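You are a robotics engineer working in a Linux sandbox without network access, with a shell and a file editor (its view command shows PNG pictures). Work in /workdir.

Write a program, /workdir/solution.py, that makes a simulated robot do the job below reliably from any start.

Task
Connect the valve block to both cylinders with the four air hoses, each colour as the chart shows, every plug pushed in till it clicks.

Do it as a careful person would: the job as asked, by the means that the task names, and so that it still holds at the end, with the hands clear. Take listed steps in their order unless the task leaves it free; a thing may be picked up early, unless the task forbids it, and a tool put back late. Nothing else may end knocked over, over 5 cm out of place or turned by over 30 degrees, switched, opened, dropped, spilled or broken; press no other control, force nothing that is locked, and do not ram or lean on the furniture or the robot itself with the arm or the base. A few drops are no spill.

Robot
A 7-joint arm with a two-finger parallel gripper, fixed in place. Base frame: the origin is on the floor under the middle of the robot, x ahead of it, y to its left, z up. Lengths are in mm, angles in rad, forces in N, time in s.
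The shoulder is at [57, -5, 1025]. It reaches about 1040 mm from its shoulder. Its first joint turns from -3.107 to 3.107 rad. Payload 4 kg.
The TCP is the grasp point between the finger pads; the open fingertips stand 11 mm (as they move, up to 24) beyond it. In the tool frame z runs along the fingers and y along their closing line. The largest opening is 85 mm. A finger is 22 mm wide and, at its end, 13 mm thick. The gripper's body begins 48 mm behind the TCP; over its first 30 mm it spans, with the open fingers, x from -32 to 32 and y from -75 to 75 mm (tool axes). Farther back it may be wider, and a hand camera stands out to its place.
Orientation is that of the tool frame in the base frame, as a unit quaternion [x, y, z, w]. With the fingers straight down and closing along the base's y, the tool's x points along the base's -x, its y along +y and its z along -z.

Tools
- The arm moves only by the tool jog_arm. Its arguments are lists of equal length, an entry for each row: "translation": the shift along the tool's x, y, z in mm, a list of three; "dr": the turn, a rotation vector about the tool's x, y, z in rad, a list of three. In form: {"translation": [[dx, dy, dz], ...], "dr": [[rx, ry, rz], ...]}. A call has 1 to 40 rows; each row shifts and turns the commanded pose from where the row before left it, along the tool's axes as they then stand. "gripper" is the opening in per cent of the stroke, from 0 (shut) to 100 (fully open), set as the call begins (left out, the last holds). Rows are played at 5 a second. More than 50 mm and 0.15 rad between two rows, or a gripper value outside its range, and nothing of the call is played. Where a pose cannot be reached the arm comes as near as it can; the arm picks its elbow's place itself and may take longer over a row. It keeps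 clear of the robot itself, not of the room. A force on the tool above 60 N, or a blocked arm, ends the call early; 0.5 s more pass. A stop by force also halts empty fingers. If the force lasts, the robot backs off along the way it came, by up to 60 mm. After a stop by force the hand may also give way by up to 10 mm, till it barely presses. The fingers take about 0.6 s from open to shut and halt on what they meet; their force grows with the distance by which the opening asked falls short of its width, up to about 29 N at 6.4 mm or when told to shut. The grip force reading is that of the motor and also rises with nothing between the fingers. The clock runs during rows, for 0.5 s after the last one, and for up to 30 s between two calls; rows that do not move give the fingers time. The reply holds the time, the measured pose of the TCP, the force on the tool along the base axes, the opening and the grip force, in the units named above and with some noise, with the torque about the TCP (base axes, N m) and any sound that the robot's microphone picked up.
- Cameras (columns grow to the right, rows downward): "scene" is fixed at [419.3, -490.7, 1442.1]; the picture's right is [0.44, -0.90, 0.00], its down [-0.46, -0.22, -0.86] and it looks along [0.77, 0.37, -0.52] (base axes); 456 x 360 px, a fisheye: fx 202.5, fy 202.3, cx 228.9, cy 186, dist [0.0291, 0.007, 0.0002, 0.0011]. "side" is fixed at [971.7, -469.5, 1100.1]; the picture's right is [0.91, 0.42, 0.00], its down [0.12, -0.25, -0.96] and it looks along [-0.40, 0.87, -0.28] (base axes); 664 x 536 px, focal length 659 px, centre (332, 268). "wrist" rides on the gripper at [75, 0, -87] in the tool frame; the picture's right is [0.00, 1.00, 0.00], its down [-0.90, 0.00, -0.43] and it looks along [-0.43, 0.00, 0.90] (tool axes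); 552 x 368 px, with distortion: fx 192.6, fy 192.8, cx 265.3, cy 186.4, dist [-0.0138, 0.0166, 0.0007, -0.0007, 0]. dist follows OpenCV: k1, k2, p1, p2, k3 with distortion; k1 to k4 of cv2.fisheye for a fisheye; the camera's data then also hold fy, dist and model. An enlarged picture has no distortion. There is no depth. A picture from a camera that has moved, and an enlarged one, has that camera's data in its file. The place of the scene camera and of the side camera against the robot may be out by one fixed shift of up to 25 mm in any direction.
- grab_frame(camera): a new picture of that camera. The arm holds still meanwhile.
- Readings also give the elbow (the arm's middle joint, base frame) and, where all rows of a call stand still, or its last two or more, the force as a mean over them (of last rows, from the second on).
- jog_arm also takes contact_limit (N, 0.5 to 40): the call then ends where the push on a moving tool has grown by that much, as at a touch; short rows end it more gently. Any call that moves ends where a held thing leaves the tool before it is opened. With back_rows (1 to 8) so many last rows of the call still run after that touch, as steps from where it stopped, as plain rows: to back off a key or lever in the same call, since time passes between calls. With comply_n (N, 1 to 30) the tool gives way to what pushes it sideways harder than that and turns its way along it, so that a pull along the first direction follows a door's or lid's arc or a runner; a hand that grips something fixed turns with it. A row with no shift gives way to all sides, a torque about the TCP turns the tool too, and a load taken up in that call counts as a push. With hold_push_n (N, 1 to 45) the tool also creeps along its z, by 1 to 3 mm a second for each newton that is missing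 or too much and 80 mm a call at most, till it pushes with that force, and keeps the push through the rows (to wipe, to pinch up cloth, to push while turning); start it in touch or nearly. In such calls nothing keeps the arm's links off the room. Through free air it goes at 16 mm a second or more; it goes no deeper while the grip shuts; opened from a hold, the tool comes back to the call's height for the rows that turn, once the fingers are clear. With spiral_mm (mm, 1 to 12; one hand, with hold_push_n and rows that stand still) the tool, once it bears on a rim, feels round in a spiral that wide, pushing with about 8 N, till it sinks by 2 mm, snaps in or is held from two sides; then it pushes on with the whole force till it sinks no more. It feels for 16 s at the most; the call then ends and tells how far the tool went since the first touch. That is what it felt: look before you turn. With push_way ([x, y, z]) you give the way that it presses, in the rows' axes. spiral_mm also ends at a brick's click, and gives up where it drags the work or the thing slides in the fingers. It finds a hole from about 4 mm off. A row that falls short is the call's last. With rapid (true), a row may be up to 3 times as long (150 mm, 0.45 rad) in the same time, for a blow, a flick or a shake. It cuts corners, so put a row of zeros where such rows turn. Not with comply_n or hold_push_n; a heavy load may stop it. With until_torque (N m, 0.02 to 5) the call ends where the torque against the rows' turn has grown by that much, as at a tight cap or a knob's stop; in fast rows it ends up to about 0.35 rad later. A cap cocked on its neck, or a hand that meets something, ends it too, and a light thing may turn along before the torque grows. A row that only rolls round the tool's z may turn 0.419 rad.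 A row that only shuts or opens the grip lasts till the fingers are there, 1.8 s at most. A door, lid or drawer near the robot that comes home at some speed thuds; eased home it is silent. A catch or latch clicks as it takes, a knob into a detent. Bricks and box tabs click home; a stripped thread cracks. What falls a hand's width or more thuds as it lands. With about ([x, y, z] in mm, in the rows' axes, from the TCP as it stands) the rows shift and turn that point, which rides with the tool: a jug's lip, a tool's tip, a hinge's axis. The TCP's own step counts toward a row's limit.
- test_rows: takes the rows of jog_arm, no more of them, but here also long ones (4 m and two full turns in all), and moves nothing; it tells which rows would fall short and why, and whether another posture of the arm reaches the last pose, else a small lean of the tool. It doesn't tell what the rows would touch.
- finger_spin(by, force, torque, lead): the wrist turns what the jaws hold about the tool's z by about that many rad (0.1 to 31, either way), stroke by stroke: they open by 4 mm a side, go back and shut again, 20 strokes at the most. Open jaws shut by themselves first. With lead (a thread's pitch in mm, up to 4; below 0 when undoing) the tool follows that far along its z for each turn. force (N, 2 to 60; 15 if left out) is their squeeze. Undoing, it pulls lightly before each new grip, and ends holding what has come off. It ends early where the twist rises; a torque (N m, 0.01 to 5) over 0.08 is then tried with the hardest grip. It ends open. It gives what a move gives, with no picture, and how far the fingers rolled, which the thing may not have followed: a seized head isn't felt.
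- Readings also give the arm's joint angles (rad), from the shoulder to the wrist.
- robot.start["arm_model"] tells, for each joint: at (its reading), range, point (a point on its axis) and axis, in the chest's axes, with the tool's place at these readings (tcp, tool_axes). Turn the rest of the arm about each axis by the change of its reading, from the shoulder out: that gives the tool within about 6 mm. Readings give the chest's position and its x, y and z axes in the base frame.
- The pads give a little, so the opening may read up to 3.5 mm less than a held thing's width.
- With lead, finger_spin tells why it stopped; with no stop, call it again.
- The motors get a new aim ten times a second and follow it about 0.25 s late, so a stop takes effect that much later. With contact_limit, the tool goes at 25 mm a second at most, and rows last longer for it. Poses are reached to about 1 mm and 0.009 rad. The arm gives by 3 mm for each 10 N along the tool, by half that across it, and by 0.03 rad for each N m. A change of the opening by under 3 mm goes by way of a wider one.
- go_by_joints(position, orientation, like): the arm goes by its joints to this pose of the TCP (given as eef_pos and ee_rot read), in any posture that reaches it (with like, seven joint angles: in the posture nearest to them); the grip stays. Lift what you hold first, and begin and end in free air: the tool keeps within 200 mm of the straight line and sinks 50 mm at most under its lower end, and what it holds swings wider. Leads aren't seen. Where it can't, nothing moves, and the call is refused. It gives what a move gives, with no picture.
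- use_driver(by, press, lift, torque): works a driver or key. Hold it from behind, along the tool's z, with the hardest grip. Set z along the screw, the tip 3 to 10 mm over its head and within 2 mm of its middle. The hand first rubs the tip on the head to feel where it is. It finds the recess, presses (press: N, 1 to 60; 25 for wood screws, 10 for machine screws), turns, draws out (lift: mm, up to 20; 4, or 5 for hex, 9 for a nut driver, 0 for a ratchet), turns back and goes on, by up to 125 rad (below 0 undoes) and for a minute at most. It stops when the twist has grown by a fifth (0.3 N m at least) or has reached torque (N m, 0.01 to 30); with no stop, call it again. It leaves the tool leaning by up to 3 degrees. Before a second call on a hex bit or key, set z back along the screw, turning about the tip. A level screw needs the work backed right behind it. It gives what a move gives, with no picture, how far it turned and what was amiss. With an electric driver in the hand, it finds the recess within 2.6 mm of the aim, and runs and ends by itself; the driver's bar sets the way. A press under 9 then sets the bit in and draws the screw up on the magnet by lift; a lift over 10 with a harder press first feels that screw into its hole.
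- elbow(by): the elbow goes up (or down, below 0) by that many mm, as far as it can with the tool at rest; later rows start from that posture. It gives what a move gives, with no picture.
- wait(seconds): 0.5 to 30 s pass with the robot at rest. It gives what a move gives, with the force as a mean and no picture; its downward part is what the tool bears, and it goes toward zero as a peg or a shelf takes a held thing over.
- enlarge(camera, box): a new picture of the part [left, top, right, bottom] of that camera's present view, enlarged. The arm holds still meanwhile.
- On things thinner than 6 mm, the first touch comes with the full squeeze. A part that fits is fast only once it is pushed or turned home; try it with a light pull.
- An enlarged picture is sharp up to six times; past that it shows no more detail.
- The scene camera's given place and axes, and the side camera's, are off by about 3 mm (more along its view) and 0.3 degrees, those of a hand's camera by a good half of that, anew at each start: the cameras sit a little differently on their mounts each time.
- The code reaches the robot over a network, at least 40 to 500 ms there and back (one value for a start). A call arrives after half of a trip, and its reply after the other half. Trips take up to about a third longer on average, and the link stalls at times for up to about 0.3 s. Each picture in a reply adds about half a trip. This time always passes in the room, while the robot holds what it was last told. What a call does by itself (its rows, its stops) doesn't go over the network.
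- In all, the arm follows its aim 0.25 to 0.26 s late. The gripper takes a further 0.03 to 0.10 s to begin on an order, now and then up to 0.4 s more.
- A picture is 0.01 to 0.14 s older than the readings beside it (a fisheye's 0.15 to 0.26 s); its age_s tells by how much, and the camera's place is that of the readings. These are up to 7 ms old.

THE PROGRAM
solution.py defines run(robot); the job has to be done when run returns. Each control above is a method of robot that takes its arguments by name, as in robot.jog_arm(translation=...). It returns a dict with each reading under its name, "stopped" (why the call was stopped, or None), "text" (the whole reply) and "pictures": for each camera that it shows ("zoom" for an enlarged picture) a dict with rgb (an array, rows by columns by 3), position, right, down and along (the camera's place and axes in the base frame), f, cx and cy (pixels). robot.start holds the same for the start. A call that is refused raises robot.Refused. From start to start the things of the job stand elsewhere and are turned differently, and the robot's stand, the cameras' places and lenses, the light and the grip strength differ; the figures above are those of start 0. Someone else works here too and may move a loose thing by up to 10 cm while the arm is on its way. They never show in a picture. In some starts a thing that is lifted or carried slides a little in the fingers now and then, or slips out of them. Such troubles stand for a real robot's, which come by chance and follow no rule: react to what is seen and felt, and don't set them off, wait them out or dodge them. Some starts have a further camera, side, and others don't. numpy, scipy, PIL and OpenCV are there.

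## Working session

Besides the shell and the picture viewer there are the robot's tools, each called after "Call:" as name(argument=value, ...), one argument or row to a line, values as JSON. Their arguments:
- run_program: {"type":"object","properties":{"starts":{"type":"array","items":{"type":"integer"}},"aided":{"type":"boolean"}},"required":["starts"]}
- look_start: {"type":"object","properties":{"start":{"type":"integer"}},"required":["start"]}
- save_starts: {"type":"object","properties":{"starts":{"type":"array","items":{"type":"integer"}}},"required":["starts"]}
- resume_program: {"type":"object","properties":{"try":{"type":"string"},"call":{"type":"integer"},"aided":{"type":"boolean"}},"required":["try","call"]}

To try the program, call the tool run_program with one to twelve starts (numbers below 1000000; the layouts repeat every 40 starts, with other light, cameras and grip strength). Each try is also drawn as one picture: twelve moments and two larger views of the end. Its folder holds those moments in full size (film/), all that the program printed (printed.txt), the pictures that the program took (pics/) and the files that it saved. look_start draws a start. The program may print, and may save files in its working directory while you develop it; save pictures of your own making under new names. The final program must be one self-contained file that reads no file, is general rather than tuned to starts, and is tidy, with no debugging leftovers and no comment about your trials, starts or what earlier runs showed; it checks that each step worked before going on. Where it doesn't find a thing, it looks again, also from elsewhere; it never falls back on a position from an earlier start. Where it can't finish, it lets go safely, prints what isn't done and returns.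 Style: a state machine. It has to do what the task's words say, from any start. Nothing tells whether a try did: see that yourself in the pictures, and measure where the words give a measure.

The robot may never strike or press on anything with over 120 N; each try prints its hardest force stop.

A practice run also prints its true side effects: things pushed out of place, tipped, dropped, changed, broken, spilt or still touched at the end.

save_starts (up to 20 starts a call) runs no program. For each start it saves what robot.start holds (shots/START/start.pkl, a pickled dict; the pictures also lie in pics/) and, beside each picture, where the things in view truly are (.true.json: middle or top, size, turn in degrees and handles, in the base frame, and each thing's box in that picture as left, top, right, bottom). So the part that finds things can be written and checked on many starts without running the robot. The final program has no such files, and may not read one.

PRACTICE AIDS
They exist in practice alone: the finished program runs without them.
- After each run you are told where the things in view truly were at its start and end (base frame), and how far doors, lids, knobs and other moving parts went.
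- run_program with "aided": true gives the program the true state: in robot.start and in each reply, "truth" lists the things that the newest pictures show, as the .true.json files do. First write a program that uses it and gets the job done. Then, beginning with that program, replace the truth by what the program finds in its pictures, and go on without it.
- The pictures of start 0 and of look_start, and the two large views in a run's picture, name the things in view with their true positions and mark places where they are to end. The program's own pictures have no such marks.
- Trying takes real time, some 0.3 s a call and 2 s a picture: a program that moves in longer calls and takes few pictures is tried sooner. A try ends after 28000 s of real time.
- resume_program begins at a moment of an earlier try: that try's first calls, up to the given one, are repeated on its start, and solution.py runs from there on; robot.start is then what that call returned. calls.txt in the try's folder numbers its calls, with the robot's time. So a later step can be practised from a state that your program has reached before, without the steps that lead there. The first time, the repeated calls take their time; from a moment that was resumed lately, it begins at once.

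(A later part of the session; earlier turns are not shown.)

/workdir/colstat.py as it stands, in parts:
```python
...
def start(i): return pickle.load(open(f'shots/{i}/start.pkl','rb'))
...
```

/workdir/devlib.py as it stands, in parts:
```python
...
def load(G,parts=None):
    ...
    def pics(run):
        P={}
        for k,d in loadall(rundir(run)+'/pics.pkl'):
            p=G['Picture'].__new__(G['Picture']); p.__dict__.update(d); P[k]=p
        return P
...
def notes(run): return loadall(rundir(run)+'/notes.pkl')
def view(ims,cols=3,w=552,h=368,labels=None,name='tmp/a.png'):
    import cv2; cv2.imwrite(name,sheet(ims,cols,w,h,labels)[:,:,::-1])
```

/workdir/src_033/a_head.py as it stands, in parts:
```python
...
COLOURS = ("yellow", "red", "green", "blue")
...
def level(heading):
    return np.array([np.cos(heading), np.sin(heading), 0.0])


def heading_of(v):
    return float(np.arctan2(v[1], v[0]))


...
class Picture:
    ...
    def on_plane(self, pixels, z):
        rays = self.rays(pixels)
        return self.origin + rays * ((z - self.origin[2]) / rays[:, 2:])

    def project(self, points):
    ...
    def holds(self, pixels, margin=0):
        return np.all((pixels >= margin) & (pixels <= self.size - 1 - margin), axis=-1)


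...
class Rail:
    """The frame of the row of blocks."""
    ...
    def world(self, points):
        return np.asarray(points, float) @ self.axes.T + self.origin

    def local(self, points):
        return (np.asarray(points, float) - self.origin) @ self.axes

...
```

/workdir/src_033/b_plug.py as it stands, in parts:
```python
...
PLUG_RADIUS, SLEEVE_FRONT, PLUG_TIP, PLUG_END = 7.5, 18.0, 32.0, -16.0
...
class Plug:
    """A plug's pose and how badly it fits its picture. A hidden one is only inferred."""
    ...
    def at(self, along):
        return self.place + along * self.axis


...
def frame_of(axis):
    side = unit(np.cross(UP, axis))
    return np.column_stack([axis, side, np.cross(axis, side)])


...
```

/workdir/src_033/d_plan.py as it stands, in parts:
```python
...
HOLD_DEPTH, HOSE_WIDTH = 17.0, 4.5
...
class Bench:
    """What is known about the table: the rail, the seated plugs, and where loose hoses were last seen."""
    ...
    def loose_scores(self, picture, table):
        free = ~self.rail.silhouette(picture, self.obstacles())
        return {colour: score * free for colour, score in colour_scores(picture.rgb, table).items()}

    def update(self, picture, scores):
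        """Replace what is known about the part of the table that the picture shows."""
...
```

View /workdir/tmp/s.png

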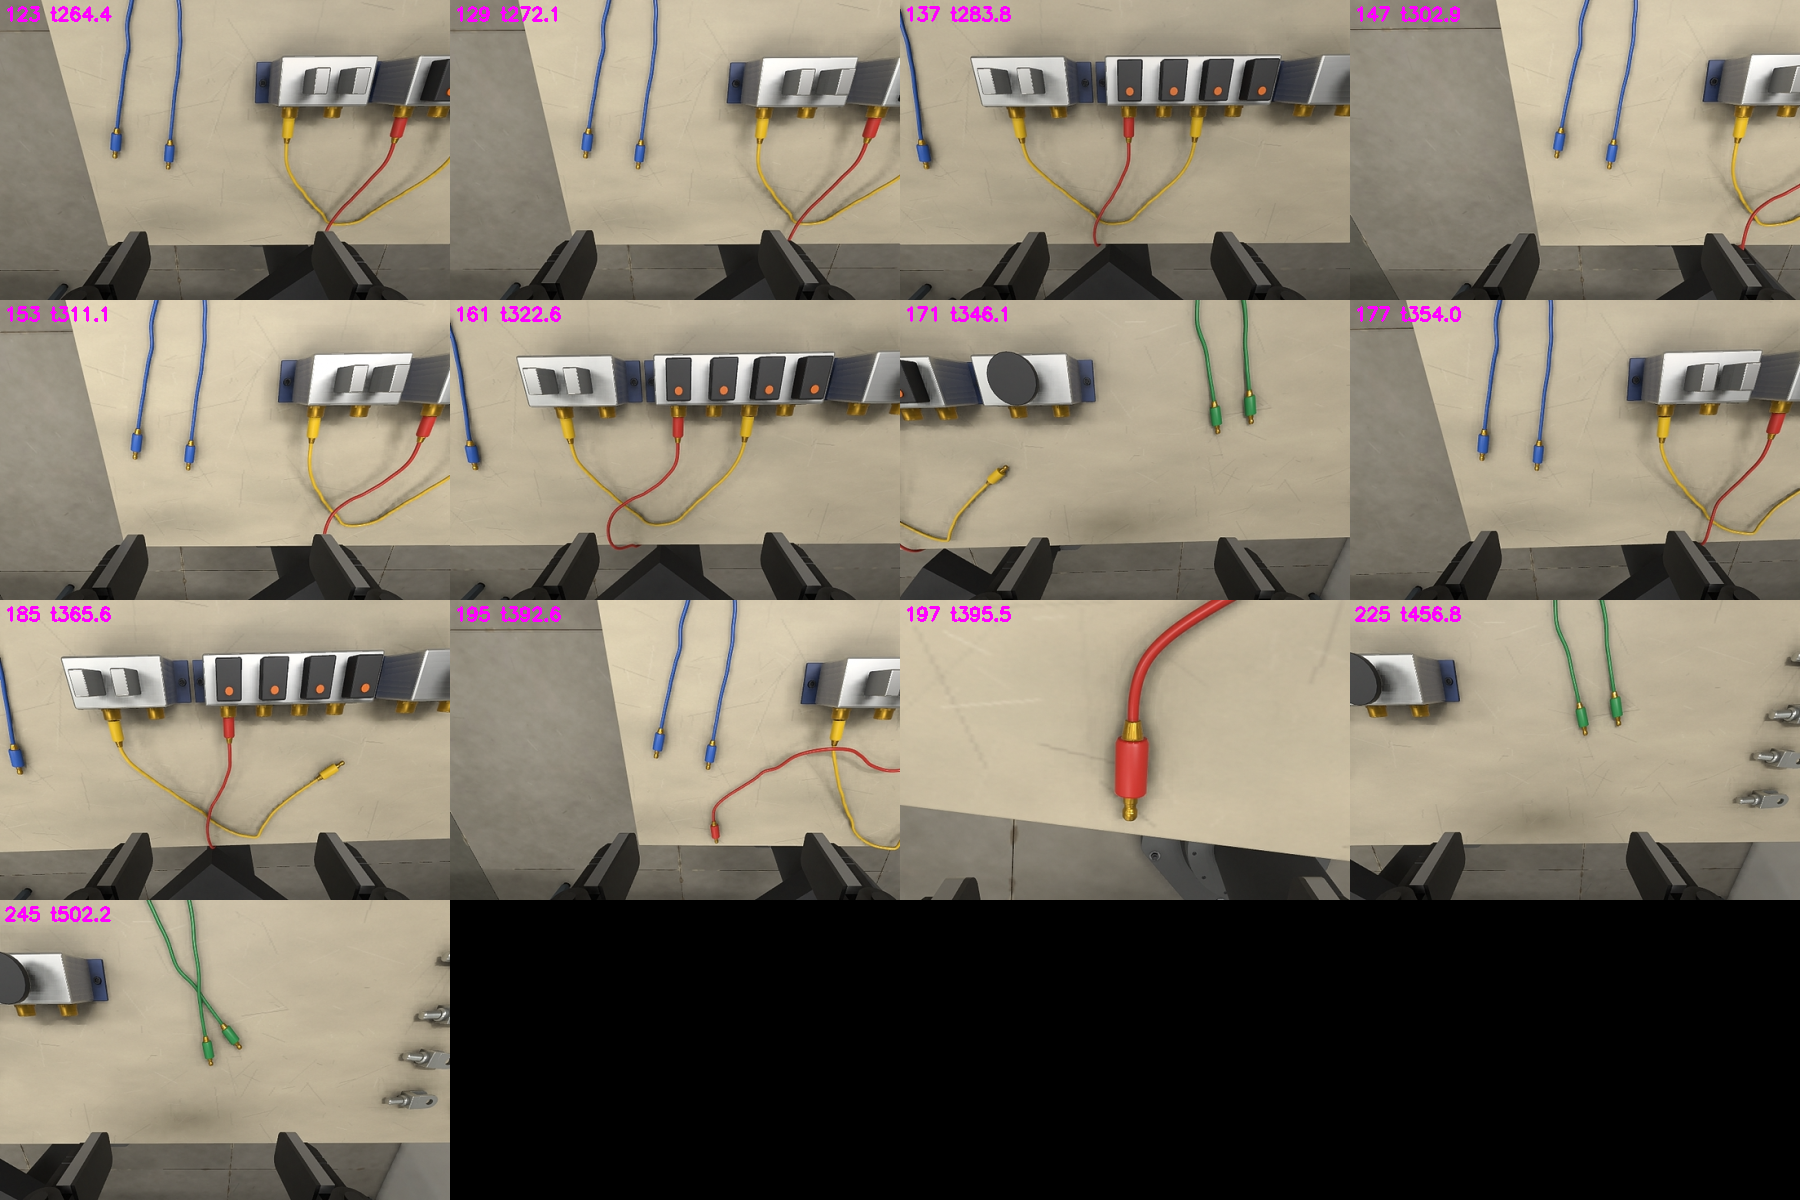

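View /workdir/tmp/s2.png

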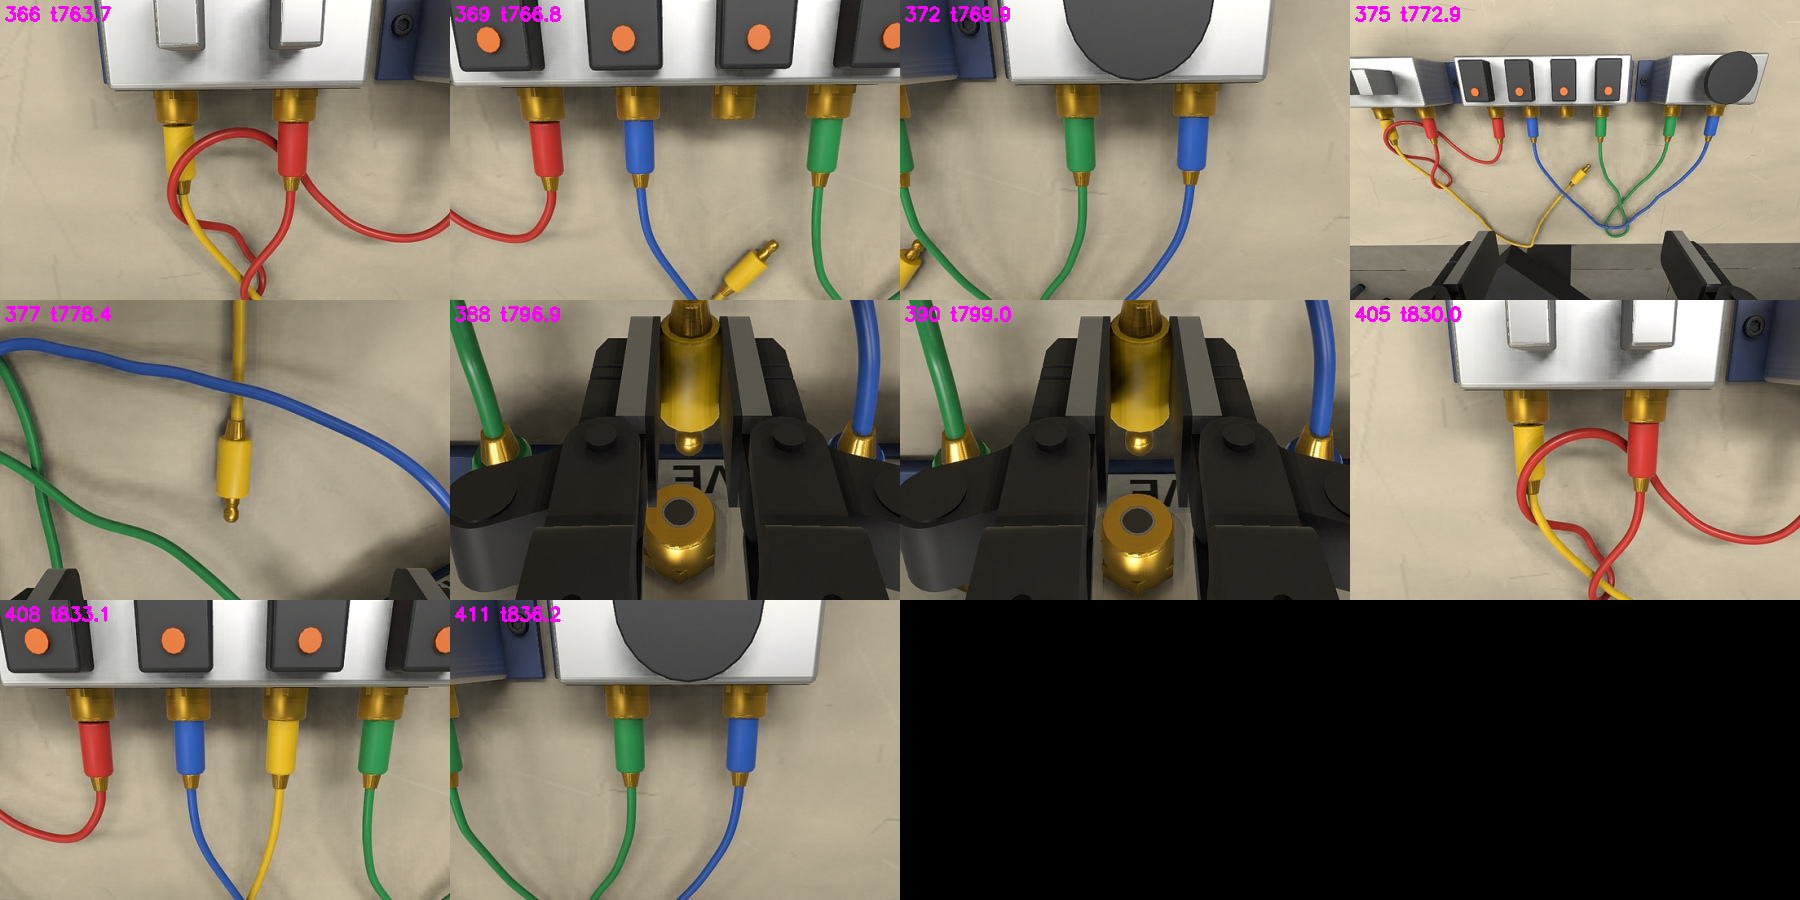

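```bash
cd /workdir && cat src/d_plan.py
```

```text
# ---------------------------------------------------------------- planning

HOLD_DEPTH, HOSE_WIDTH = 17.0, 4.5
# A plug is taken with its tip this much down in the fingers, since the hose's weight turns it up.
PITCH = 0.1
FINGER_THICKNESS, FINGER_WIDTH = 13.0, 22.0
CHART_BOX = np.array([[150, -400, 0], [500, 400, 280]])
# The strip of table in front of the rail on which plugs are put down, and the table's edge.
LANE_U, LANE_W, EDGE_U = (-160.0, -50.0), 470.0, -220.0
# A hose's far plug is let down near LAY_U; it is then dragged to that part of its distance from the port.
LAY_U, DRAGGED_TO = -105.0, 0.6


@dataclass
class Grasp:
    """A way to take a plug. Only a direct one, on the sleeve with the camera behind it, lets it be plugged in."""
    pose: Pose
    gap: float
    width: float
    direct: bool
    cost: float


class Bench:
    """What is known about the table: the rail, the seated plugs, and where loose hoses were last seen."""

    def __init__(self, rail, kinematics):
        self.rail, self.kinematics = rail, kinematics
        self.seated = {}
        self.points = {colour: np.zeros((0, 3)) for colour in COLOURS}
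        self.plugs = {colour: [] for colour in COLOURS}

    def obstacles(self):
        plugs = [[[-36, PORT_W[port] - 8, PORT_H - 8], [0, PORT_W[port] + 8, PORT_H + 8]] for port in self.seated]
        return np.concatenate([RAIL_BOXES, np.reshape(plugs, (-1, 2, 3))])

    def room(self, pose, gap):
        """The distance between the hand and the nearest fixed thing."""
        points = self.rail.local(pose.place + pose.rotation.apply(hand_points(gap)))
        return clearance(points, np.concatenate([self.obstacles(), [CHART_BOX]]))

    def loose_scores(self, picture, table):
        free = ~self.rail.silhouette(picture, self.obstacles())
        return {colour: score * free for colour, score in colour_scores(picture.rgb, table).items()}

    def update(self, picture, scores):
        """Replace what is known about the part of the table that the picture shows."""
        rail = self.rail

        def shown(points, margin):
            u, w, _ = rail.local(points).T
            return picture.holds(picture.project(points), margin) & (u > EDGE_U - 50) & (u < 150) & (np.abs(w) < 640)

        for colour in COLOURS:
            pixels = np.argwhere(ndimage.median_filter(scores[colour], 3) > 0.5)[:, ::-1]
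            points = picture.on_plane(pixels, rail.table + HOSE_WIDTH) if len(pixels) else np.zeros((0, 3))
            points = np.unique(np.round(points[shown(points, 0)]), axis=0)
            self.points[colour] = np.vstack([self.points[colour][~shown(self.points[colour], 0)], points])
            spotted = spot_plugs(picture, scores, colour, rail.table + PLUG_RADIUS)
            fresh = [plug for plug in spotted if shown(plug.place, 10)]
            old = [plug for plug in self.plugs[colour] if not shown(plug.place, 10)
                   and all(np.linalg.norm(plug.place - other.place) > 15 for other in fresh)]
            self.plugs[colour] = sorted(fresh + old, key=lambda plug: plug.misfit)

    def forget(self, colour):
        self.points[colour], self.plugs[colour] = np.zeros((0, 3)), []

    def touching(self, one, other):
        """The places where two hoses come close."""
        if not len(self.points[one]) or not len(self.points[other]):
            return np.zeros((0, 3))
        return self.points[one][cKDTree(self.points[other]).query(self.points[one])[0] < 4]

    def clutter(self, plug):
        """Points of all that lies near a plug, but for the plug itself, and which of them are on other plugs."""
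        points = np.vstack(list(self.points.values()))
        points = points[np.linalg.norm(points - plug.place, axis=1) < 260]
        points = points[~covered(points, plug, 2.5)]
        thick = np.zeros(len(points), bool)
        for other in itertools.chain(*self.plugs.values()):
            if np.linalg.norm(other.place - plug.place) > 10:
                thick |= covered(points, other, 1.0)
        return points, thick

    def follow(self, colour, place, way):
        """Places along a hose, each with its direction there, from a place onward and across short gaps."""
        own, steps = self.points[colour], []
        place = np.append(place[:2], self.rail.table + HOSE_WIDTH)
        while len(steps) < 70:
            bits = (own[np.linalg.norm(own - place - reach * way, axis=1) < 3 + reach / 3] for reach in (7, 14, 21, 28))
            ahead = next((bit.mean(0) for bit in bits if len(bit) >= 6), None)
            if ahead is None:
                break
            own = own[np.linalg.norm(own - place, axis=1) > 6]
            way, place = unit((way + unit(ahead - place)) * [1, 1, 0]), ahead
            steps.append((place, way))
        return steps

    def course(self, colour, tether):
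        """The visible course of a hose, from the port that holds it, if any."""
        own = self.points[colour]
        if not len(own):
            return []
        anchor = self.rail.world([-60, 0 if tether is None else PORT_W[tether], 0])
        first = own[np.linalg.norm(own - anchor, axis=1).argmin()]
        return max((self.follow(colour, first, level(self.rail.heading + turn)) for turn in (np.pi, 2, -2, 0)), key=len)

    def hidden_plug(self, colour, tether):
        """A plug that doesn't show, taken to be where its hose ends; None if the hose doesn't show either."""
        course = self.course(colour, tether)
        if len(course) < 8:
            return None
        place, way = course[-1][0], unit(course[-1][0] - course[-6][0])
        return Plug(colour, place - 10 * way, way, hidden=True)

    def holds_on(self, plug):
        """Places at which to take a plug, as (place, heading, width, cost): sleeve, nipple, or the hose behind."""
        heading, holds = heading_of(plug.axis), []
        if not plug.hidden:
            holds += [(plug.at(along), heading, 2 * PLUG_RADIUS, 0.03 * abs(along)) for along in (0, 3, -3, -6)]
            holds.append((plug.at(PLUG_TIP), heading, 7.0, 1.0))
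        hose, first = self.follow(plug.colour, plug.at(PLUG_END), -level(heading)), 3 if plug.hidden else 1
        for k, (place, way) in enumerate(hose[first:first + 40:2]):
            holds.append((place - HOSE_WIDTH / 2 * UP, heading_of(-way), HOSE_WIDTH, 1.15 + 0.1 * k))
        return holds

    def grasps(self, plug):
        """All ways to take a plug, the best first."""
        points, thick = self.clutter(plug)
        grasps = []
        for place, heading, width, cost in self.holds_on(plug):
            along, across, _ = ((points - place) @ frame_of(level(heading))).T
            beside = (np.abs(along) < FINGER_WIDTH / 2 + 1) & (np.abs(across) > width / 2 + 2)
            plays, crowded = [], False
            for side in (1, -1):
                here = beside & (side * across > 0)
                free, free_of_plugs = (np.min(side * across[kind], initial=99) - width / 2
                                       for kind in (here, here & thick))
                if free < FINGER_THICKNESS + 3:
                    cost += 2.0 if free_of_plugs > FINGER_THICKNESS + 3 else 6.0
                    crowded |= free < FINGER_THICKNESS - 2
                plays.append(np.clip((free - FINGER_THICKNESS) / 2, 2.0, 7.0))
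            gap = width + sum(plays)
            middle = place + (plays[0] - plays[1]) / 2 * level(heading + np.pi / 2)
            for turn, pitch, extra in ((0, PITCH, 0), (0, -0.04, 0.15), (np.pi, 0, 0.1)):
                head_on = width == 2 * PLUG_RADIUS and not turn
                wish = lean_toward(heading, head_on * np.clip(np.arcsin(plug.axis[2]) + pitch, 0, 0.4))
                pose = self.kinematics.within_reach(Pose(middle + HOLD_DEPTH * UP, heading + turn, wish))
                forced = np.linalg.norm(pose.lean - wish)
                lowest = self.rail.table + PLUG_RADIUS + 8 * np.linalg.norm(pose.lean) + 4 * forced
                pose.place = np.append(middle[:2], max(middle[2], lowest) - 0.7 * (width < 2 * PLUG_RADIUS))
                pose = pose.shifted(-HOLD_DEPTH * pose.rotation.apply(UP))
                direct, room = head_on and not crowded and forced < 0.03, self.room(pose, gap)
                if room > 1.5:
                    grasps.append(Grasp(pose, gap, width, direct, cost + extra + 0.6 * (not direct) + 2 * forced
                                        + 0.02 * (7 - min(plays)) + 0.15 * max(7 - room, 0)))
        return sorted(grasps, key=lambda grasp: grasp.cost)

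    def distance_to_clutter(self, places, but=None):
        points = np.vstack([[[0, 0, 0]]] + [points for colour, points in self.points.items() if colour != but])
        return cKDTree(points[:, :2]).query(np.asarray(places)[..., :2])[0]

    def free_place(self, plug, hand, tether):
        """The hand's pose that puts a held plug down nearby, where it can be taken directly.

        tether is the port that holds the hose's other end, if any.
        """
        rail, points = self.rail, self.clutter(plug)[0]
        along, across, _ = ((points - plug.place) @ frame_of(plug.axis)).T
        tree = cKDTree(np.vstack([[0, 0], points[(along > 0) | (along < -90) | (np.abs(across) > 6)][:, :2]]))
        options, turns = [], (0, 0.5, -0.5, 1, -1, 1.5, -1.5)
        for du, dw, turn in itertools.product(range(-200, 141, 20), range(-200, 201, 20), turns):
            place, heading = plug.place + rail.axes @ [du, dw, 0], heading_of(plug.axis) + turn
            u, w, _ = rail.local(place)
            if LANE_U[0] < u < LANE_U[1] + 50 * (abs(w) > 300) and abs(w) < LANE_W:
                near = tree.query([(place + s * level(heading))[:2] for s in (-10, 5, 25)])[0].min()
                slack = 370 - np.linalg.norm(place - rail.ports[tether]) if tether is not None else 0
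                cost = np.hypot(du, dw) / 60 + abs(turn) + max(32 - near, 0) / 3 + max(-slack, 0) / 10
                options.append((cost, place, turn))
        for _, place, turn in sorted(options, key=lambda option: option[0]):
            place[2] = rail.table + PLUG_RADIUS
            again = Pose(place + HOLD_DEPTH * UP, heading_of(plug.axis) + turn)
            spin = Rotation.from_rotvec(turn * UP)
            pose = Pose(place + spin.apply(hand.place - plug.place), hand.heading + turn, spin.apply(hand.lean))
            if (self.kinematics.stretch(again) < -25 and self.kinematics.stretch(pose) < 0
                    and abs(self.kinematics.roll(pose)) < ROLL_LIMIT
                    and self.room(again, 30) > 14 and self.room(pose, 30) > 4):
                return pose
        return None

    def landing(self, colour, port, side, wiring):
        """Where the far plug is to touch down while the near one goes to a port, as (cost, place, where it ends up)."""
        loops = [PORT_W[list(ports)] for ports in wiring.values() if all(p in self.seated for p in ports)]
        strands = np.ravel([0.7 * loop + 0.3 * loop.mean() for loop in loops])
        options = []
        for off, distance in itertools.product((0, 20, -20), range(380, 259, -20)):
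            first, last = PORT_W[port] + side * distance * np.array([1, DRAGGED_TO])
            place, end = self.rail.world([[LAY_U + off, first, PLUG_RADIUS], [LAY_U + off, last, PLUG_RADIUS]])
            cost = (380 - distance + abs(off)) / 200 + np.sum(np.maximum(80 - np.abs(strands - last), 0)) / 25
            cost += np.maximum(70 - self.distance_to_clutter([place, end], colour), 0) @ [0.02, 0.05]
            cost += max(abs(first) - LANE_W + 20, 0) / 10 + max(self.kinematics.stretch(Pose(end, 0)) + 60, 0) / 10
            options.append((cost, place, end))
        return min(options, key=lambda option: option[0])


def covered(points, plug, margin):
    """Which points of the table lie under a plug as seen from above."""
    along, across, _ = ((points - plug.place) @ frame_of(level(heading_of(plug.axis)))).T
    radius = np.where((along > -9 - 2 * margin) & (along < SLEEVE_FRONT + 2 * margin), PLUG_RADIUS, 4.5)
    return (along > PLUG_END - margin) & (along < PLUG_TIP + 2 * margin) & (np.abs(across) < radius + margin)
```

```bash
cd /workdir && cat mkres.py; echo ------; cat res.py; echo ------; cat res_edge.py; echo -----; cat ls.py pp.sh ps.sh; echo ----; grep -l "== DRAW_IN" runs/*/log.txt
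```

```text
import sys,pickle
from devlib import *; load(globals())
# mkres.py run 'seated dict' colour  -> res.py: continue a resumed try at CHOOSE
r='runs/'+sys.argv[1]; o,h,c,t=dict(notes(r))['rail']; n=int(sys.argv[1].split('start')[1])%40
open('res.py','w').write('''
def run(robot):
    robot.start['arm_model']=%r
    robot.start['pictures']=robot.grab_frame(camera='wrist')['pictures']
    job=Job(robot); job.rail=_RAIL[0]=Rail(%r,%r); job.arm.correction=np.array(%r); job.table=np.array(%r)
    note("rail",(job.rail.origin,job.rail.heading,job.arm.correction,job.table))
    job.bench=Bench(job.rail,job.kinematics); job.bench.seated=%s; job.colour=%r
    job.wiring={'yellow': (0, 4), 'red': (1, 2), 'green': (5, 6), 'blue': (3, 7)}
    for c in COLOURS:
        if c!=job.colour: job.tries[c]=99
    job.find_rail=lambda:State.CHOOSE
    job.run()
'''%(pickle.load(open('shots/%d/start.pkl'%n,'rb'))['arm_model'],o.tolist(),float(h),c.tolist(),t.tolist(),sys.argv[2],sys.argv[3]))
------

def run(robot):
    robot.start['arm_model']={'at': [0.02339, 0.2625, -0.52447, 1.46067, 0.13125, 1.45351, 2.59304], 'range': [[-3.05433, 3.05433], [-2.19911, 2.19911], [-3.05433, 3.05433], [0.03491, 2.53073], [-3.05433, 3.05433], [-2.04204, 2.04204], [-3.05433, 3.05433]], 'point': [[60.0, 0.0, -128.4], [60.1, -5.4, 0.0], [114.8, -10.5, 203.2], [166.2, -3.8, 407.2], [339.6, 109.6, 383.6], [429.3, 164.6, 371.2], [429.3, 164.7, 203.8]], 'axis': [[0.0, 0.0, 1.0], [-0.0233, 0.9997, 0.0], [-0.2594, -0.0061, -0.9657], [-0.5038, 0.854, 0.13], [-0.8475, -0.5177, 0.117], [-0.5213, 0.8534, 0.0], [-0.0001, 0.0, 1.0]], 'slides': [False, False, False, False, False, False, False], 'tcp': [429.3, 164.7, 61.7], 'tool_axes': [[-1.0, 0.0003, -0.0001], [0.0003, 1.0, 0.0], [0.0001, 0.0, -1.0]]}
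    robot.start['pictures']=robot.grab_frame(camera='wrist')['pictures']
    job=Job(robot); job.rail=_RAIL[0]=Rail([449.36347106688277, -70.54370406756456, 740.8583182102282],0.0011445933608711955); job.arm.correction=np.array([-0.47988024087870584, 0.210639521378648, -0.9104488473457646, -0.0006022254999590816, -0.0002689746153973576, 0.0027065002173536287]); job.table=np.array([200.0, 184.0, 158.0])
    note("rail",(job.rail.origin,job.rail.heading,job.arm.correction,job.table))
    job.bench=Bench(job.rail,job.kinematics); job.bench.seated={0:'yellow',4:'yellow',2:'red'}; job.colour='red'
    job.wiring={'yellow': (0, 4), 'red': (1, 2), 'green': (5, 6), 'blue': (3, 7)}
    for c in COLOURS:
        if c!=job.colour: job.tries[c]=99
    job.find_rail=lambda:State.CHOOSE
    job.run()
------

def run(robot):
    robot.start['arm_model']={'at': [-0.5215, 0.44104, -1.23587, 1.40534, 0.41486, 1.58144, 2.46423], 'range': [[-3.05433, 3.05433], [-2.19911, 2.19911], [-3.05433, 3.05433], [0.03491, 2.53073], [-3.05433, 3.05433], [-2.04204, 2.04204], [-3.05433, 3.05433]], 'point': [[60.0, 0.0, -128.4], [57.3, -4.7, 0.0], [132.0, -54.9, 190.2], [206.2, -95.2, 383.1], [365.0, 40.0, 387.8], [447.4, 106.5, 389.0], [447.3, 106.6, 221.5]], 'axis': [[0.0, 0.0, 1.0], [0.4982, 0.867, 0.0], [-0.3701, 0.2127, -0.9043], [-0.5767, 0.7105, 0.4032], [-0.7793, -0.6265, -0.0106], [-0.6266, 0.7794, 0.0001], [0.0001, 0.0, 1.0]], 'slides': [False, False, False, False, False, False, False], 'tcp': [447.3, 106.6, 79.5], 'tool_axes': [[-1.0, 0.0002, 0.0001], [0.0002, 1.0, 0.0], [-0.0001, 0.0, -1.0]]}
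    robot.start['pictures']=robot.grab_frame(camera='wrist')['pictures']
    job=Job(robot); job.rail=_RAIL[0]=Rail([499.9183927633446, -71.41290791985816, 740.3201461513859],0.0007541030911915134); job.arm.correction=np.array([-1.4014677117694103, -0.19734466687341737, 0.8733330085613766, 0.0005718965928962174, 0.0032859232275762973, -0.00040756859858896347]); job.table=np.array([188.0, 172.0, 147.0])
    note("rail",(job.rail.origin,job.rail.heading,job.arm.correction,job.table))
    job.bench=Bench(job.rail,job.kinematics); job.bench.seated={0:'yellow'}; job.colour='yellow'
    job.wiring={'yellow': (0, 4), 'red': (1, 2), 'green': (5, 6), 'blue': (3, 7)}
    for c in COLOURS:
        if c!=job.colour: job.tries[c]=99
    job.find_rail=lambda:State.CHOOSE
    def once():
        del job.carry
        arm=job.arm; st=arm.pose
        p=arm.nearest_turn(job.pose_at(-280,HANGW,40,np.pi), job.kinematics.roll(st))
        arm.move(st.shifted(30*UP),p,job.at_height(p,10),step=15)
        arm.grip(40); arm.move(p.shifted(100*UP)); job.bench.forget(job.colour)
        return State.CHOOSE
    job.carry=once
    job.run()
HANGW=120
-----
import sys,re,glob
# compact story of runs: one line per try; only odd tries unless -a
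al='-a' in sys.argv
for r in [d for a in sys.argv[1:] if a!='-a' for d in sorted(glob.glob('runs/'+a+('*' if '_' not in a else '')))]:
    tries=[];cur=None;t=0
    for l in open(r+'/log.txt'):
        l=l.rstrip()
        if l.startswith('  '):
            t=l.split()[0]
            if cur is not None:
                if 'out of reach' in l: cur.append('!REACH(%s)'%re.search(r'row \d+: (.{0,22})',l).group(1))
                elif 'left the' in l or 'slip' in l or 'lost' in l: cur.append('!LOST')
                elif 'stopped' in l and st not in('PUSH','TUG'): cur.append('!stop' if st!='GRASP' else '.touch')
                if 'thud' in l: cur.append('!thud')
            continue
        if l.startswith('== '):
            st=l.split()[1]
            if st=='CHOOSE': cur=['t'+str(t)]; tries.append(cur)
            elif st=='EXAMINE': cur.append(l.split()[2][0]+l.split()[3])
            elif st in('SHIFT','PUT_DOWN','REGRASP') : cur.append('!'+st)
            elif st in('HOIST','CARRY','INSPECT') and cur is not None: cur.append(st[0])
            elif st=='FIND_RAIL' and t!=0: print(r,'REFIND')
        elif l.startswith('fit'): cur.append(re.findall(r'\((.*?)\)',l)[1])
        elif l.startswith('grasp'): x=l.split(); cur.append('g%.0f/%.0f c%s'%(float(x[-4]),float(x[-3]),x[-1])+(' l'+x[-5][1:-1] if x[-5]!='l0.00)' else ''))
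        elif l.startswith('held'): last=l
        elif l.startswith('pull'): cur.append('ok%.1f'%float(l.split()[1]))
        elif l.startswith('MISS'): cur.append('!'+l+' '+last)
        elif l.startswith('shift'): cur.append(l[6:])
        elif l.startswith('seat'): cur.append(l.split()[1]+':'+('%.0f'%(float(l.split()[2].split('[')[1])+18) if 'None' not in l else '!None'))
        elif l.startswith('refused'): print(r,l[:200])
        if l.startswith('== PUT_DOWN'): cur.append(last)
    print('#',r[5:],'t',t,len(tries)-1,'tries')
    for c in tries:
        s=' '.join(c)
        if al or '!' in s or ('ok' not in s and ' I' not in s): print('  ',s)
for r in "$@"; do for d in runs/$r*; do echo "#### $d"; awk '/^== (PUSH|TUG|BACK|RELEASE)/{p=1; if($2=="PUSH")print h} /^== (LET_GO|AIM|PUT_DOWN)/{p=0} /^held/{h=$0} p||/^seat/' $d/log.txt | sed -E "s/q3 [-0-9.]+ q7 [-0-9.]+//; s/move P\([^)]*\)//; s/'hold_push_n'/hp/; s/M\[[^]]*\]//" | cut -c1-${W:-170}; done; done
for r in "$@"; do for d in runs/$r*; do echo "#### $d"; awk '/^== PUSH/{p=1; print h} /^== (LET_GO|AIM|PUT_DOWN)/{p=0} /^held/{h=$0} p' $d/log.txt | sed -E "s/'push_way': \[[^]]*\]//; s/q3 [-0-9.]+ q7 [-0-9.]+//" | cut -c1-${W:-400}; done; done
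----
runs/021_start28/log.txt
runs/027_start28/log.txt
```

```bash
cd /workdir && cp -r src src_038 && cat > solution.py <<'EOF'
def run(robot):
    print(robot.start["text"], {k:v for k,v in robot.start.items() if k in ("stopped","heard")})
    for cam in ("wrist","scene"):
        r=robot.grab_frame(camera=cam)
    robot.enlarge(camera="scene",box=[130,130,350,300])
EOF
sed -n '160,170p' runs/038_start130/calls.txt; cat runs/038_start130/pics/000_scene.json; grep -n "== DRAW_IN" -B3 -A12 runs/027_start28/log.txt | cut -c1-220; cat devlib.py
```

```text
160 322.5 s jog_arm
161 322.6 s enlarge
162 325.0 s jog_arm
163 326.2 s jog_arm
164 329.5 s jog_arm
165 337.4 s jog_arm
166 338.9 s jog_arm
167 340.1 s jog_arm
168 341.8 s jog_arm
169 343.3 s jog_arm
170 345.9 s jog_arm
{"position": [219.7, 639.5, 1432.3], "right": [-0.9995, 0.0308, 0.0], "down": [0.0279, 0.906, -0.4224], "along": [-0.013, -0.4222, -0.9064], "f": 202.5, "cx": 228.9, "cy": 186.0, "fy": 202.3, "dist": [0.0291, 0.007, 0.0002, 0.0011], "model": "fisheye", "age_s": 0.195}121-pic 022_over
122-seen (red([-66.1 -178.1 7.5] h-158 s0 m0.07) red([-51.9 -225.7 7.5] h-158 s0 m0.07) green([6.7 -410.7 7.5] h180 s0 m0.08) green([2.2 -460.7 7.5] h180 s0 m0.10) blue([2.4 439.5 7.5] h142 s0 m0.09) blue([-27.0 397.2 7.
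123-end yellow([-229.3 250.4 4.8] h-166 s0 m0.00)
124:== DRAW_IN yellow 4
125-  165 move P([-167.0 249.9 200.0] -180 l0.00) {'gripper': 100} err[-1.2 2.6 0.8] F[-0.2 0.3 -0.3] gap 85.2 q3 -0.2 q7 -0.64 
126-  166 move P([-167.0 249.9 76.5] -180 l0.00) {'gripper': 35.294117647058826} err[0.9 -2.2 2.0] F[-0.1 -0.4 -1.0] gap 29.8 q3 -0.2 q7 -0.71 
127-  170 move P([-167.0 249.9 26.5] -180 l0.00) {'contact_limit': 4} err[0.7 0.3 1.3] F[-0.1 -0.3 0.6] gap 29.8 q3 -0.1 q7 -0.75 
128-  185 move P([-115.9 -129.6 26.5] -180 l0.00) {'contact_limit': 8} err[-15.0 42.3 0.5] F[0.5 6.7 0.3] gap 30.5 q3 -0.3 q7 0.04 stopped in row 37: the force on the tool changed by as much as was asked; the commanded p
129-== LET_GO yellow 4
130-  187 move P([-130.9 -87.3 27.0] -180 l0.00) {'gripper': 48.8235294117647} err[1.0 0.8 -0.2] F[-0.2 2.2 0.1] gap 42.1 q3 -0.3 q7 0.05 
131-  188 move P([-130.9 -87.3 72.0] -180 l0.00)  err[-0.2 -1.8 0.6] F[-1.0 0.1 1.0] gap 41.6 q3 -0.4 q7 0.10 
132-== CHOOSE yellow 4
133-  190 move P([-130.9 -87.3 200.0] -180 l0.00)  err[-1.5 -3.7 -1.6] F[0.3 0.1 -0.7] gap 41.6 q3 -0.5 q7 0.31 
134-  191 move P([-40.0 -157.0 280.0] -182 l0.00)  err[-2.5 -1.4 -2.0] F[0.0 0.2 -0.2] gap 41.6 q3 -0.5 q7 0.29 
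135-  194 jump P([-40.0 -157.0 280.0] -180 l0.00)  err[0.1 0.3 -0.0] F[-0.3 -0.9 -1.1] gap 41.6 q3 -0.0 q7 0.52 
136-  196 move P([-40.0 -157.0 280.0] -180 l0.00) {'gripper': 100} err[0.1 0.3 -0.3] F[-0.2 0.3 0.0] gap 85.2 q3 -0.0 q7 0.52 
import pickle,glob,re
from sheet import sheet
def loadall(path):
    out=[]
    with open(path,'rb') as f:
        while True:
            try: out.append(pickle.load(f))
            except EOFError: return out
def load(G,parts=None):
    n=G['__name__']; G['__name__']='offline'
    import sys,types; sys.modules.setdefault('offline',types.ModuleType('offline'))
    for f in sorted(glob.glob('src/[a-z]_*.py'))+['src/dev.py']: exec(compile(open(f).read(),f,'exec'),G)
    G['__name__']=n
    def pics(run):
        P={}
        for k,d in loadall(rundir(run)+'/pics.pkl'):
            p=G['Picture'].__new__(G['Picture']); p.__dict__.update(d); P[k]=p
        return P
    G['pics']=pics; G['np'].set_printoptions(precision=2,suppress=True,linewidth=200)
def rundir(run): return run if '/' in str(run) else sorted(glob.glob('runs/%03d_*'%int(run)))[-1]
def notes(run): return loadall(rundir(run)+'/notes.pkl')
def view(ims,cols=3,w=552,h=368,labels=None,name='tmp/a.png'):
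    import cv2; cv2.imwrite(name,sheet(ims,cols,w,h,labels)[:,:,::-1])
```

Call:
resume_program(
  try="038_start130",
  call=165,
)

```text
start 130: the program ran to its end; ended at 347 s after 3 calls; force stops 0; side effects: yellow lead is still touched; picture: runs/039_start130/film.png
truly, at the start (base frame, mm): red air hose middle [621.0, 154.0, 743.0]; red plug middle [506.0, 111.0, 747.0], turned -15.0 degrees; red plug middle [555.0, 98.0, 747.0], turned -15.0 degrees; blue air hose middle [171.0, 747.0, 743.0]; blue plug middle [89.0, 646.0, 747.0], turned -28.0 degrees; blue plug middle [134.0, 622.0, 748.0], turned -28.0 degrees; yellow air hose middle [113.0, 579.0, 743.0]; yellow plug middle [54.0, 464.0, 747.0], turned -16.0 degrees; yellow plug middle [102.0, 450.0, 747.0], turned -16.0 degrees; green air hose middle [824.0, 124.0, 743.0]; green plug middle [740.0, 24.0, 747.0], turned -29.0 degrees; green plug middle [784.0, 0.0, 747.0], turned -29.0 degrees
truly, at the end (base frame, mm): red air hose middle [214.0, 453.0, 764.0]; red plug middle [22.0, 479.0, 748.0], turned -41.0 degrees; red plug middle [381.0, 380.0, 780.0], turned 133.0 degrees; blue air hose middle [209.0, 675.0, 743.0]; blue plug middle [77.0, 644.0, 748.0], turned -60.0 degrees; blue plug middle [129.0, 564.0, 748.0], turned -50.0 degrees; yellow air hose middle [302.0, 308.0, 761.0]; yellow plug middle [443.0, 312.0, 779.0], turned 134.0 degrees; yellow plug middle [277.0, 485.0, 780.0], turned 139.0 degrees; green air hose middle [824.0, 124.0, 743.0]; green plug middle [740.0, 24.0, 747.0], turned -29.0 degrees; green plug middle [784.0, 0.0, 747.0], turned -29.0 degrees
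t: 346.5
eef_pos: [243.5, 309.3, 763.4]
ee_rot: [0.925, 0.38, -0.002, -0.004]
force: [0.1, 2.2, 2.4]
moment: [0.0, -0.07, 0.07]
finger_gap: 30.5
grasp_force: 0.0
joint angles: [0.976, 0.627, -0.066, 2.149, 0.084, 0.367, -0.326]
elbow: [203.6, 200.7, 1365.3]
joints allow a turn about the tool's z of: [4.014, -4.538]
chest position: [0.0, 0.1, 1024.9]
chest axes: [[1.0, 0.0, 0.0001], [0.0, 1.0, 0.0], [-0.0001, 0.0, 1.0]]
stopped in row 21: the force on the tool changed by as much as was asked; the commanded pose now lies on the row's line, as far along as the tool got {'stopped': "stopped in row 21: the force on the tool changed by as much as was asked; the commanded pose now lies on the row's line, as far along as the tool got"}
```

```bash
cd /workdir && cat > edge.py <<'EOF'
from devlib import *; load(globals())
import sys,glob
for r in sorted(glob.glob('runs/03[12]_*')):
    try: o,h,c,t=dict(notes(r))['rail']
    except Exception as e: continue
    rail=Rail(o,h); P=pics(r); ks=[k for k in P if 'over' in k]
    p=P[ks[-1]]
    w0=rail.local(p.tcp)[1]
    out=[]
    for k in (ks[0],ks[1],ks[-1]):
        p=P[k]; w0=rail.local(p.tcp)[1]
        us=np.arange(-150,-270,-1.)
        pts=rail.world([[[u,w0+dw,0] for dw in range(-40,41,5)] for u in us])
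        px=p.project(pts).round().astype(int); ok=p.holds(px)
        g=np.median(p.rgb[np.clip(px[...,1],0,367),np.clip(px[...,0],0,551)].sum(-1)/t.sum(),axis=1)
        out.append((round(w0),us[np.argmin(np.diff(g))]))
    b=Bench(rail,None); b.seated={}
    b.update(p,b.loose_scores(p,t))
    print(r[5:],out,{c:(round(rail.local(b.points[c])[:,0].min()) if len(b.points[c]) else None) for c in COLOURS})
EOF
python3 edge.py
```

```text
031_start0 [(-330, np.float64(-239.0)), (336, np.float64(-237.0)), (-205, np.float64(-238.0))] {'yellow': -191, 'red': -225, 'green': -227, 'blue': -233}
031_start5 [(-329, np.float64(-238.0)), (329, np.float64(-237.0)), (-205, np.float64(-238.0))] {'yellow': -193, 'red': -215, 'green': -227, 'blue': -230}
031_start8 [(-329, np.float64(-239.0)), (329, np.float64(-238.0)), (-205, np.float64(-239.0))] {'yellow': -193, 'red': -229, 'green': -229, 'blue': -226}
031_start9 [(-330, np.float64(-238.0)), (332, np.float64(-238.0)), (-205, np.float64(-237.0))] {'yellow': -184, 'red': -196, 'green': -227, 'blue': -229}
032_start54 [(-329, np.float64(-239.0)), (330, np.float64(-238.0)), (-190, np.float64(-239.0))] {'yellow': -190, 'red': -209, 'green': -218, 'blue': -232}
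032_start55 [(-330, np.float64(-238.0)), (330, np.float64(-238.0)), (-205, np.float64(-238.0))] {'yellow': -172, 'red': -223, 'green': -228, 'blue': -238}
032_start56 [(-330, np.float64(-239.0)), (331, np.float64(-239.0)), (-205, np.float64(-240.0))] {'yellow': -189, 'red': -197, 'green': -229, 'blue': -230}
032_start57 [(-330, np.float64(-237.0)), (332, np.float64(-237.0)), (-205, np.float64(-236.0))] {'yellow': -192, 'red': -217, 'green': -226, 'blue': -228}
032_start58 [(-330, np.float64(-238.0)), (329, np.float64(-237.0)), (-205, np.float64(-239.0))] {'yellow': -190, 'red': -215, 'green': -228, 'blue': -232}
032_start60 [(-330, np.float64(-238.0)), (332, np.float64(-238.0)), (-205, np.float64(-239.0))] {'yellow': -179, 'red': -86, 'green': -213, 'blue': -232}
032_start61 [(-330, np.float64(-238.0)), (330, np.float64(-236.0)), (-205, np.float64(-239.0))] {'yellow': -192, 'red': -175, 'green': -217, 'blue': -235}
032_start64 [(-330, np.float64(-236.0)), (332, np.float64(-237.0)), (-205, np.float64(-236.0))] {'yellow': -190, 'red': -225, 'green': -217, 'blue': -227}
032_start66 [(-330, np.float64(-239.0)), (328, np.float64(-239.0)), (-205, np.float64(-239.0))] {'yellow': -191, 'red': -214, 'green': -228, 'blue': -235}
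032_start67 [(-330, np.float64(-239.0)), (332, np.float64(-238.0)), (-205, np.float64(-240.0))] {'yellow': -193, 'red': -227, 'green': -227, 'blue': -238}
032_start69 [(-330, np.float64(-238.0)), (331, np.float64(-240.0)), (298, np.float64(-239.0))] {'yellow': -194, 'red': -229, 'green': -222, 'blue': -197}
032_start71 [(-330, np.float64(-236.0)), (332, np.float64(-238.0)), (-205, np.float64(-237.0))] {'yellow': -184, 'red': -214, 'green': -221, 'blue': -237}
```

```bash
cd /workdir && cat > ovl.py <<'EOF'
from devlib import *; load(globals())
import sys,glob
from multiprocessing import Pool
def one(r):
    out=[]
    try: N=notes(r); o,h,c,t=dict(N)['rail']; P=pics(r)
    except Exception as e: return out
    rail=Rail(o,h); K=list(P)
    for name,x in N:
        if name!='plug': continue
        k,d=x; p=P[K[k]]; plug=Plug(**d)
        if plug.hidden: continue
        if plug.place[2] < rail.table + PLUG_RADIUS + 4:
            plug.place = p.on_plane(p.project(plug.place), rail.table + PLUG_RADIUS)[0]
        b=Bench(rail,None); sc=b.loose_scores(p,t); pts=[]
        for col in COLOURS:
            if col==plug.colour: continue
            px=np.argwhere(ndimage.median_filter(sc[col],3)>0.5)[:,::-1]
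            if len(px): pts.append(np.unique(np.round(p.on_plane(px,rail.table+HOSE_WIDTH)),axis=0))
        pts=np.vstack(pts+[np.zeros((0,3))])
        al,ac,_=((pts-plug.place)@frame_of(level(heading_of(plug.axis)))).T
        n=int(np.sum((np.abs(al-8)<7)&(np.abs(ac)<PLUG_RADIUS+2)))
        c=p.project(plug.at(5)).astype(int); im=np.pad(p.rgb,((90,90),(90,90),(0,0)))[c[1]:c[1]+180,c[0]:c[0]+180]
        out.append((n,r[5:],K[k],plug.colour,im if n>0 else None))
    return out
R=[r for r in sorted(glob.glob('runs/02[3-9]_*')+glob.glob('runs/03[0-6]_*')) if glob.glob(r+'/notes.pkl')]
with Pool(6) as pool: A=sum(pool.map(one,R),[])
print(len(R),len(A),sorted(a[0] for a in A if a[0]))
B=sorted([a for a in A if a[0]],key=lambda a:-a[0])[:48]
view([a[4] for a in B if a[4].shape==(180,180,3)],8,200,200,['%d %s'%(a[0],a[1].replace('start','')) for a in B if a[4].shape==(180,180,3)])
EOF
nproc; time python3 ovl.py
```

```text
2
89 732 [7, 8, 8, 11, 19, 19, 24, 41, 44, 54, 59, 70]
real	0m27.350s
user	0m50.415s
sys	0m1.969s
```

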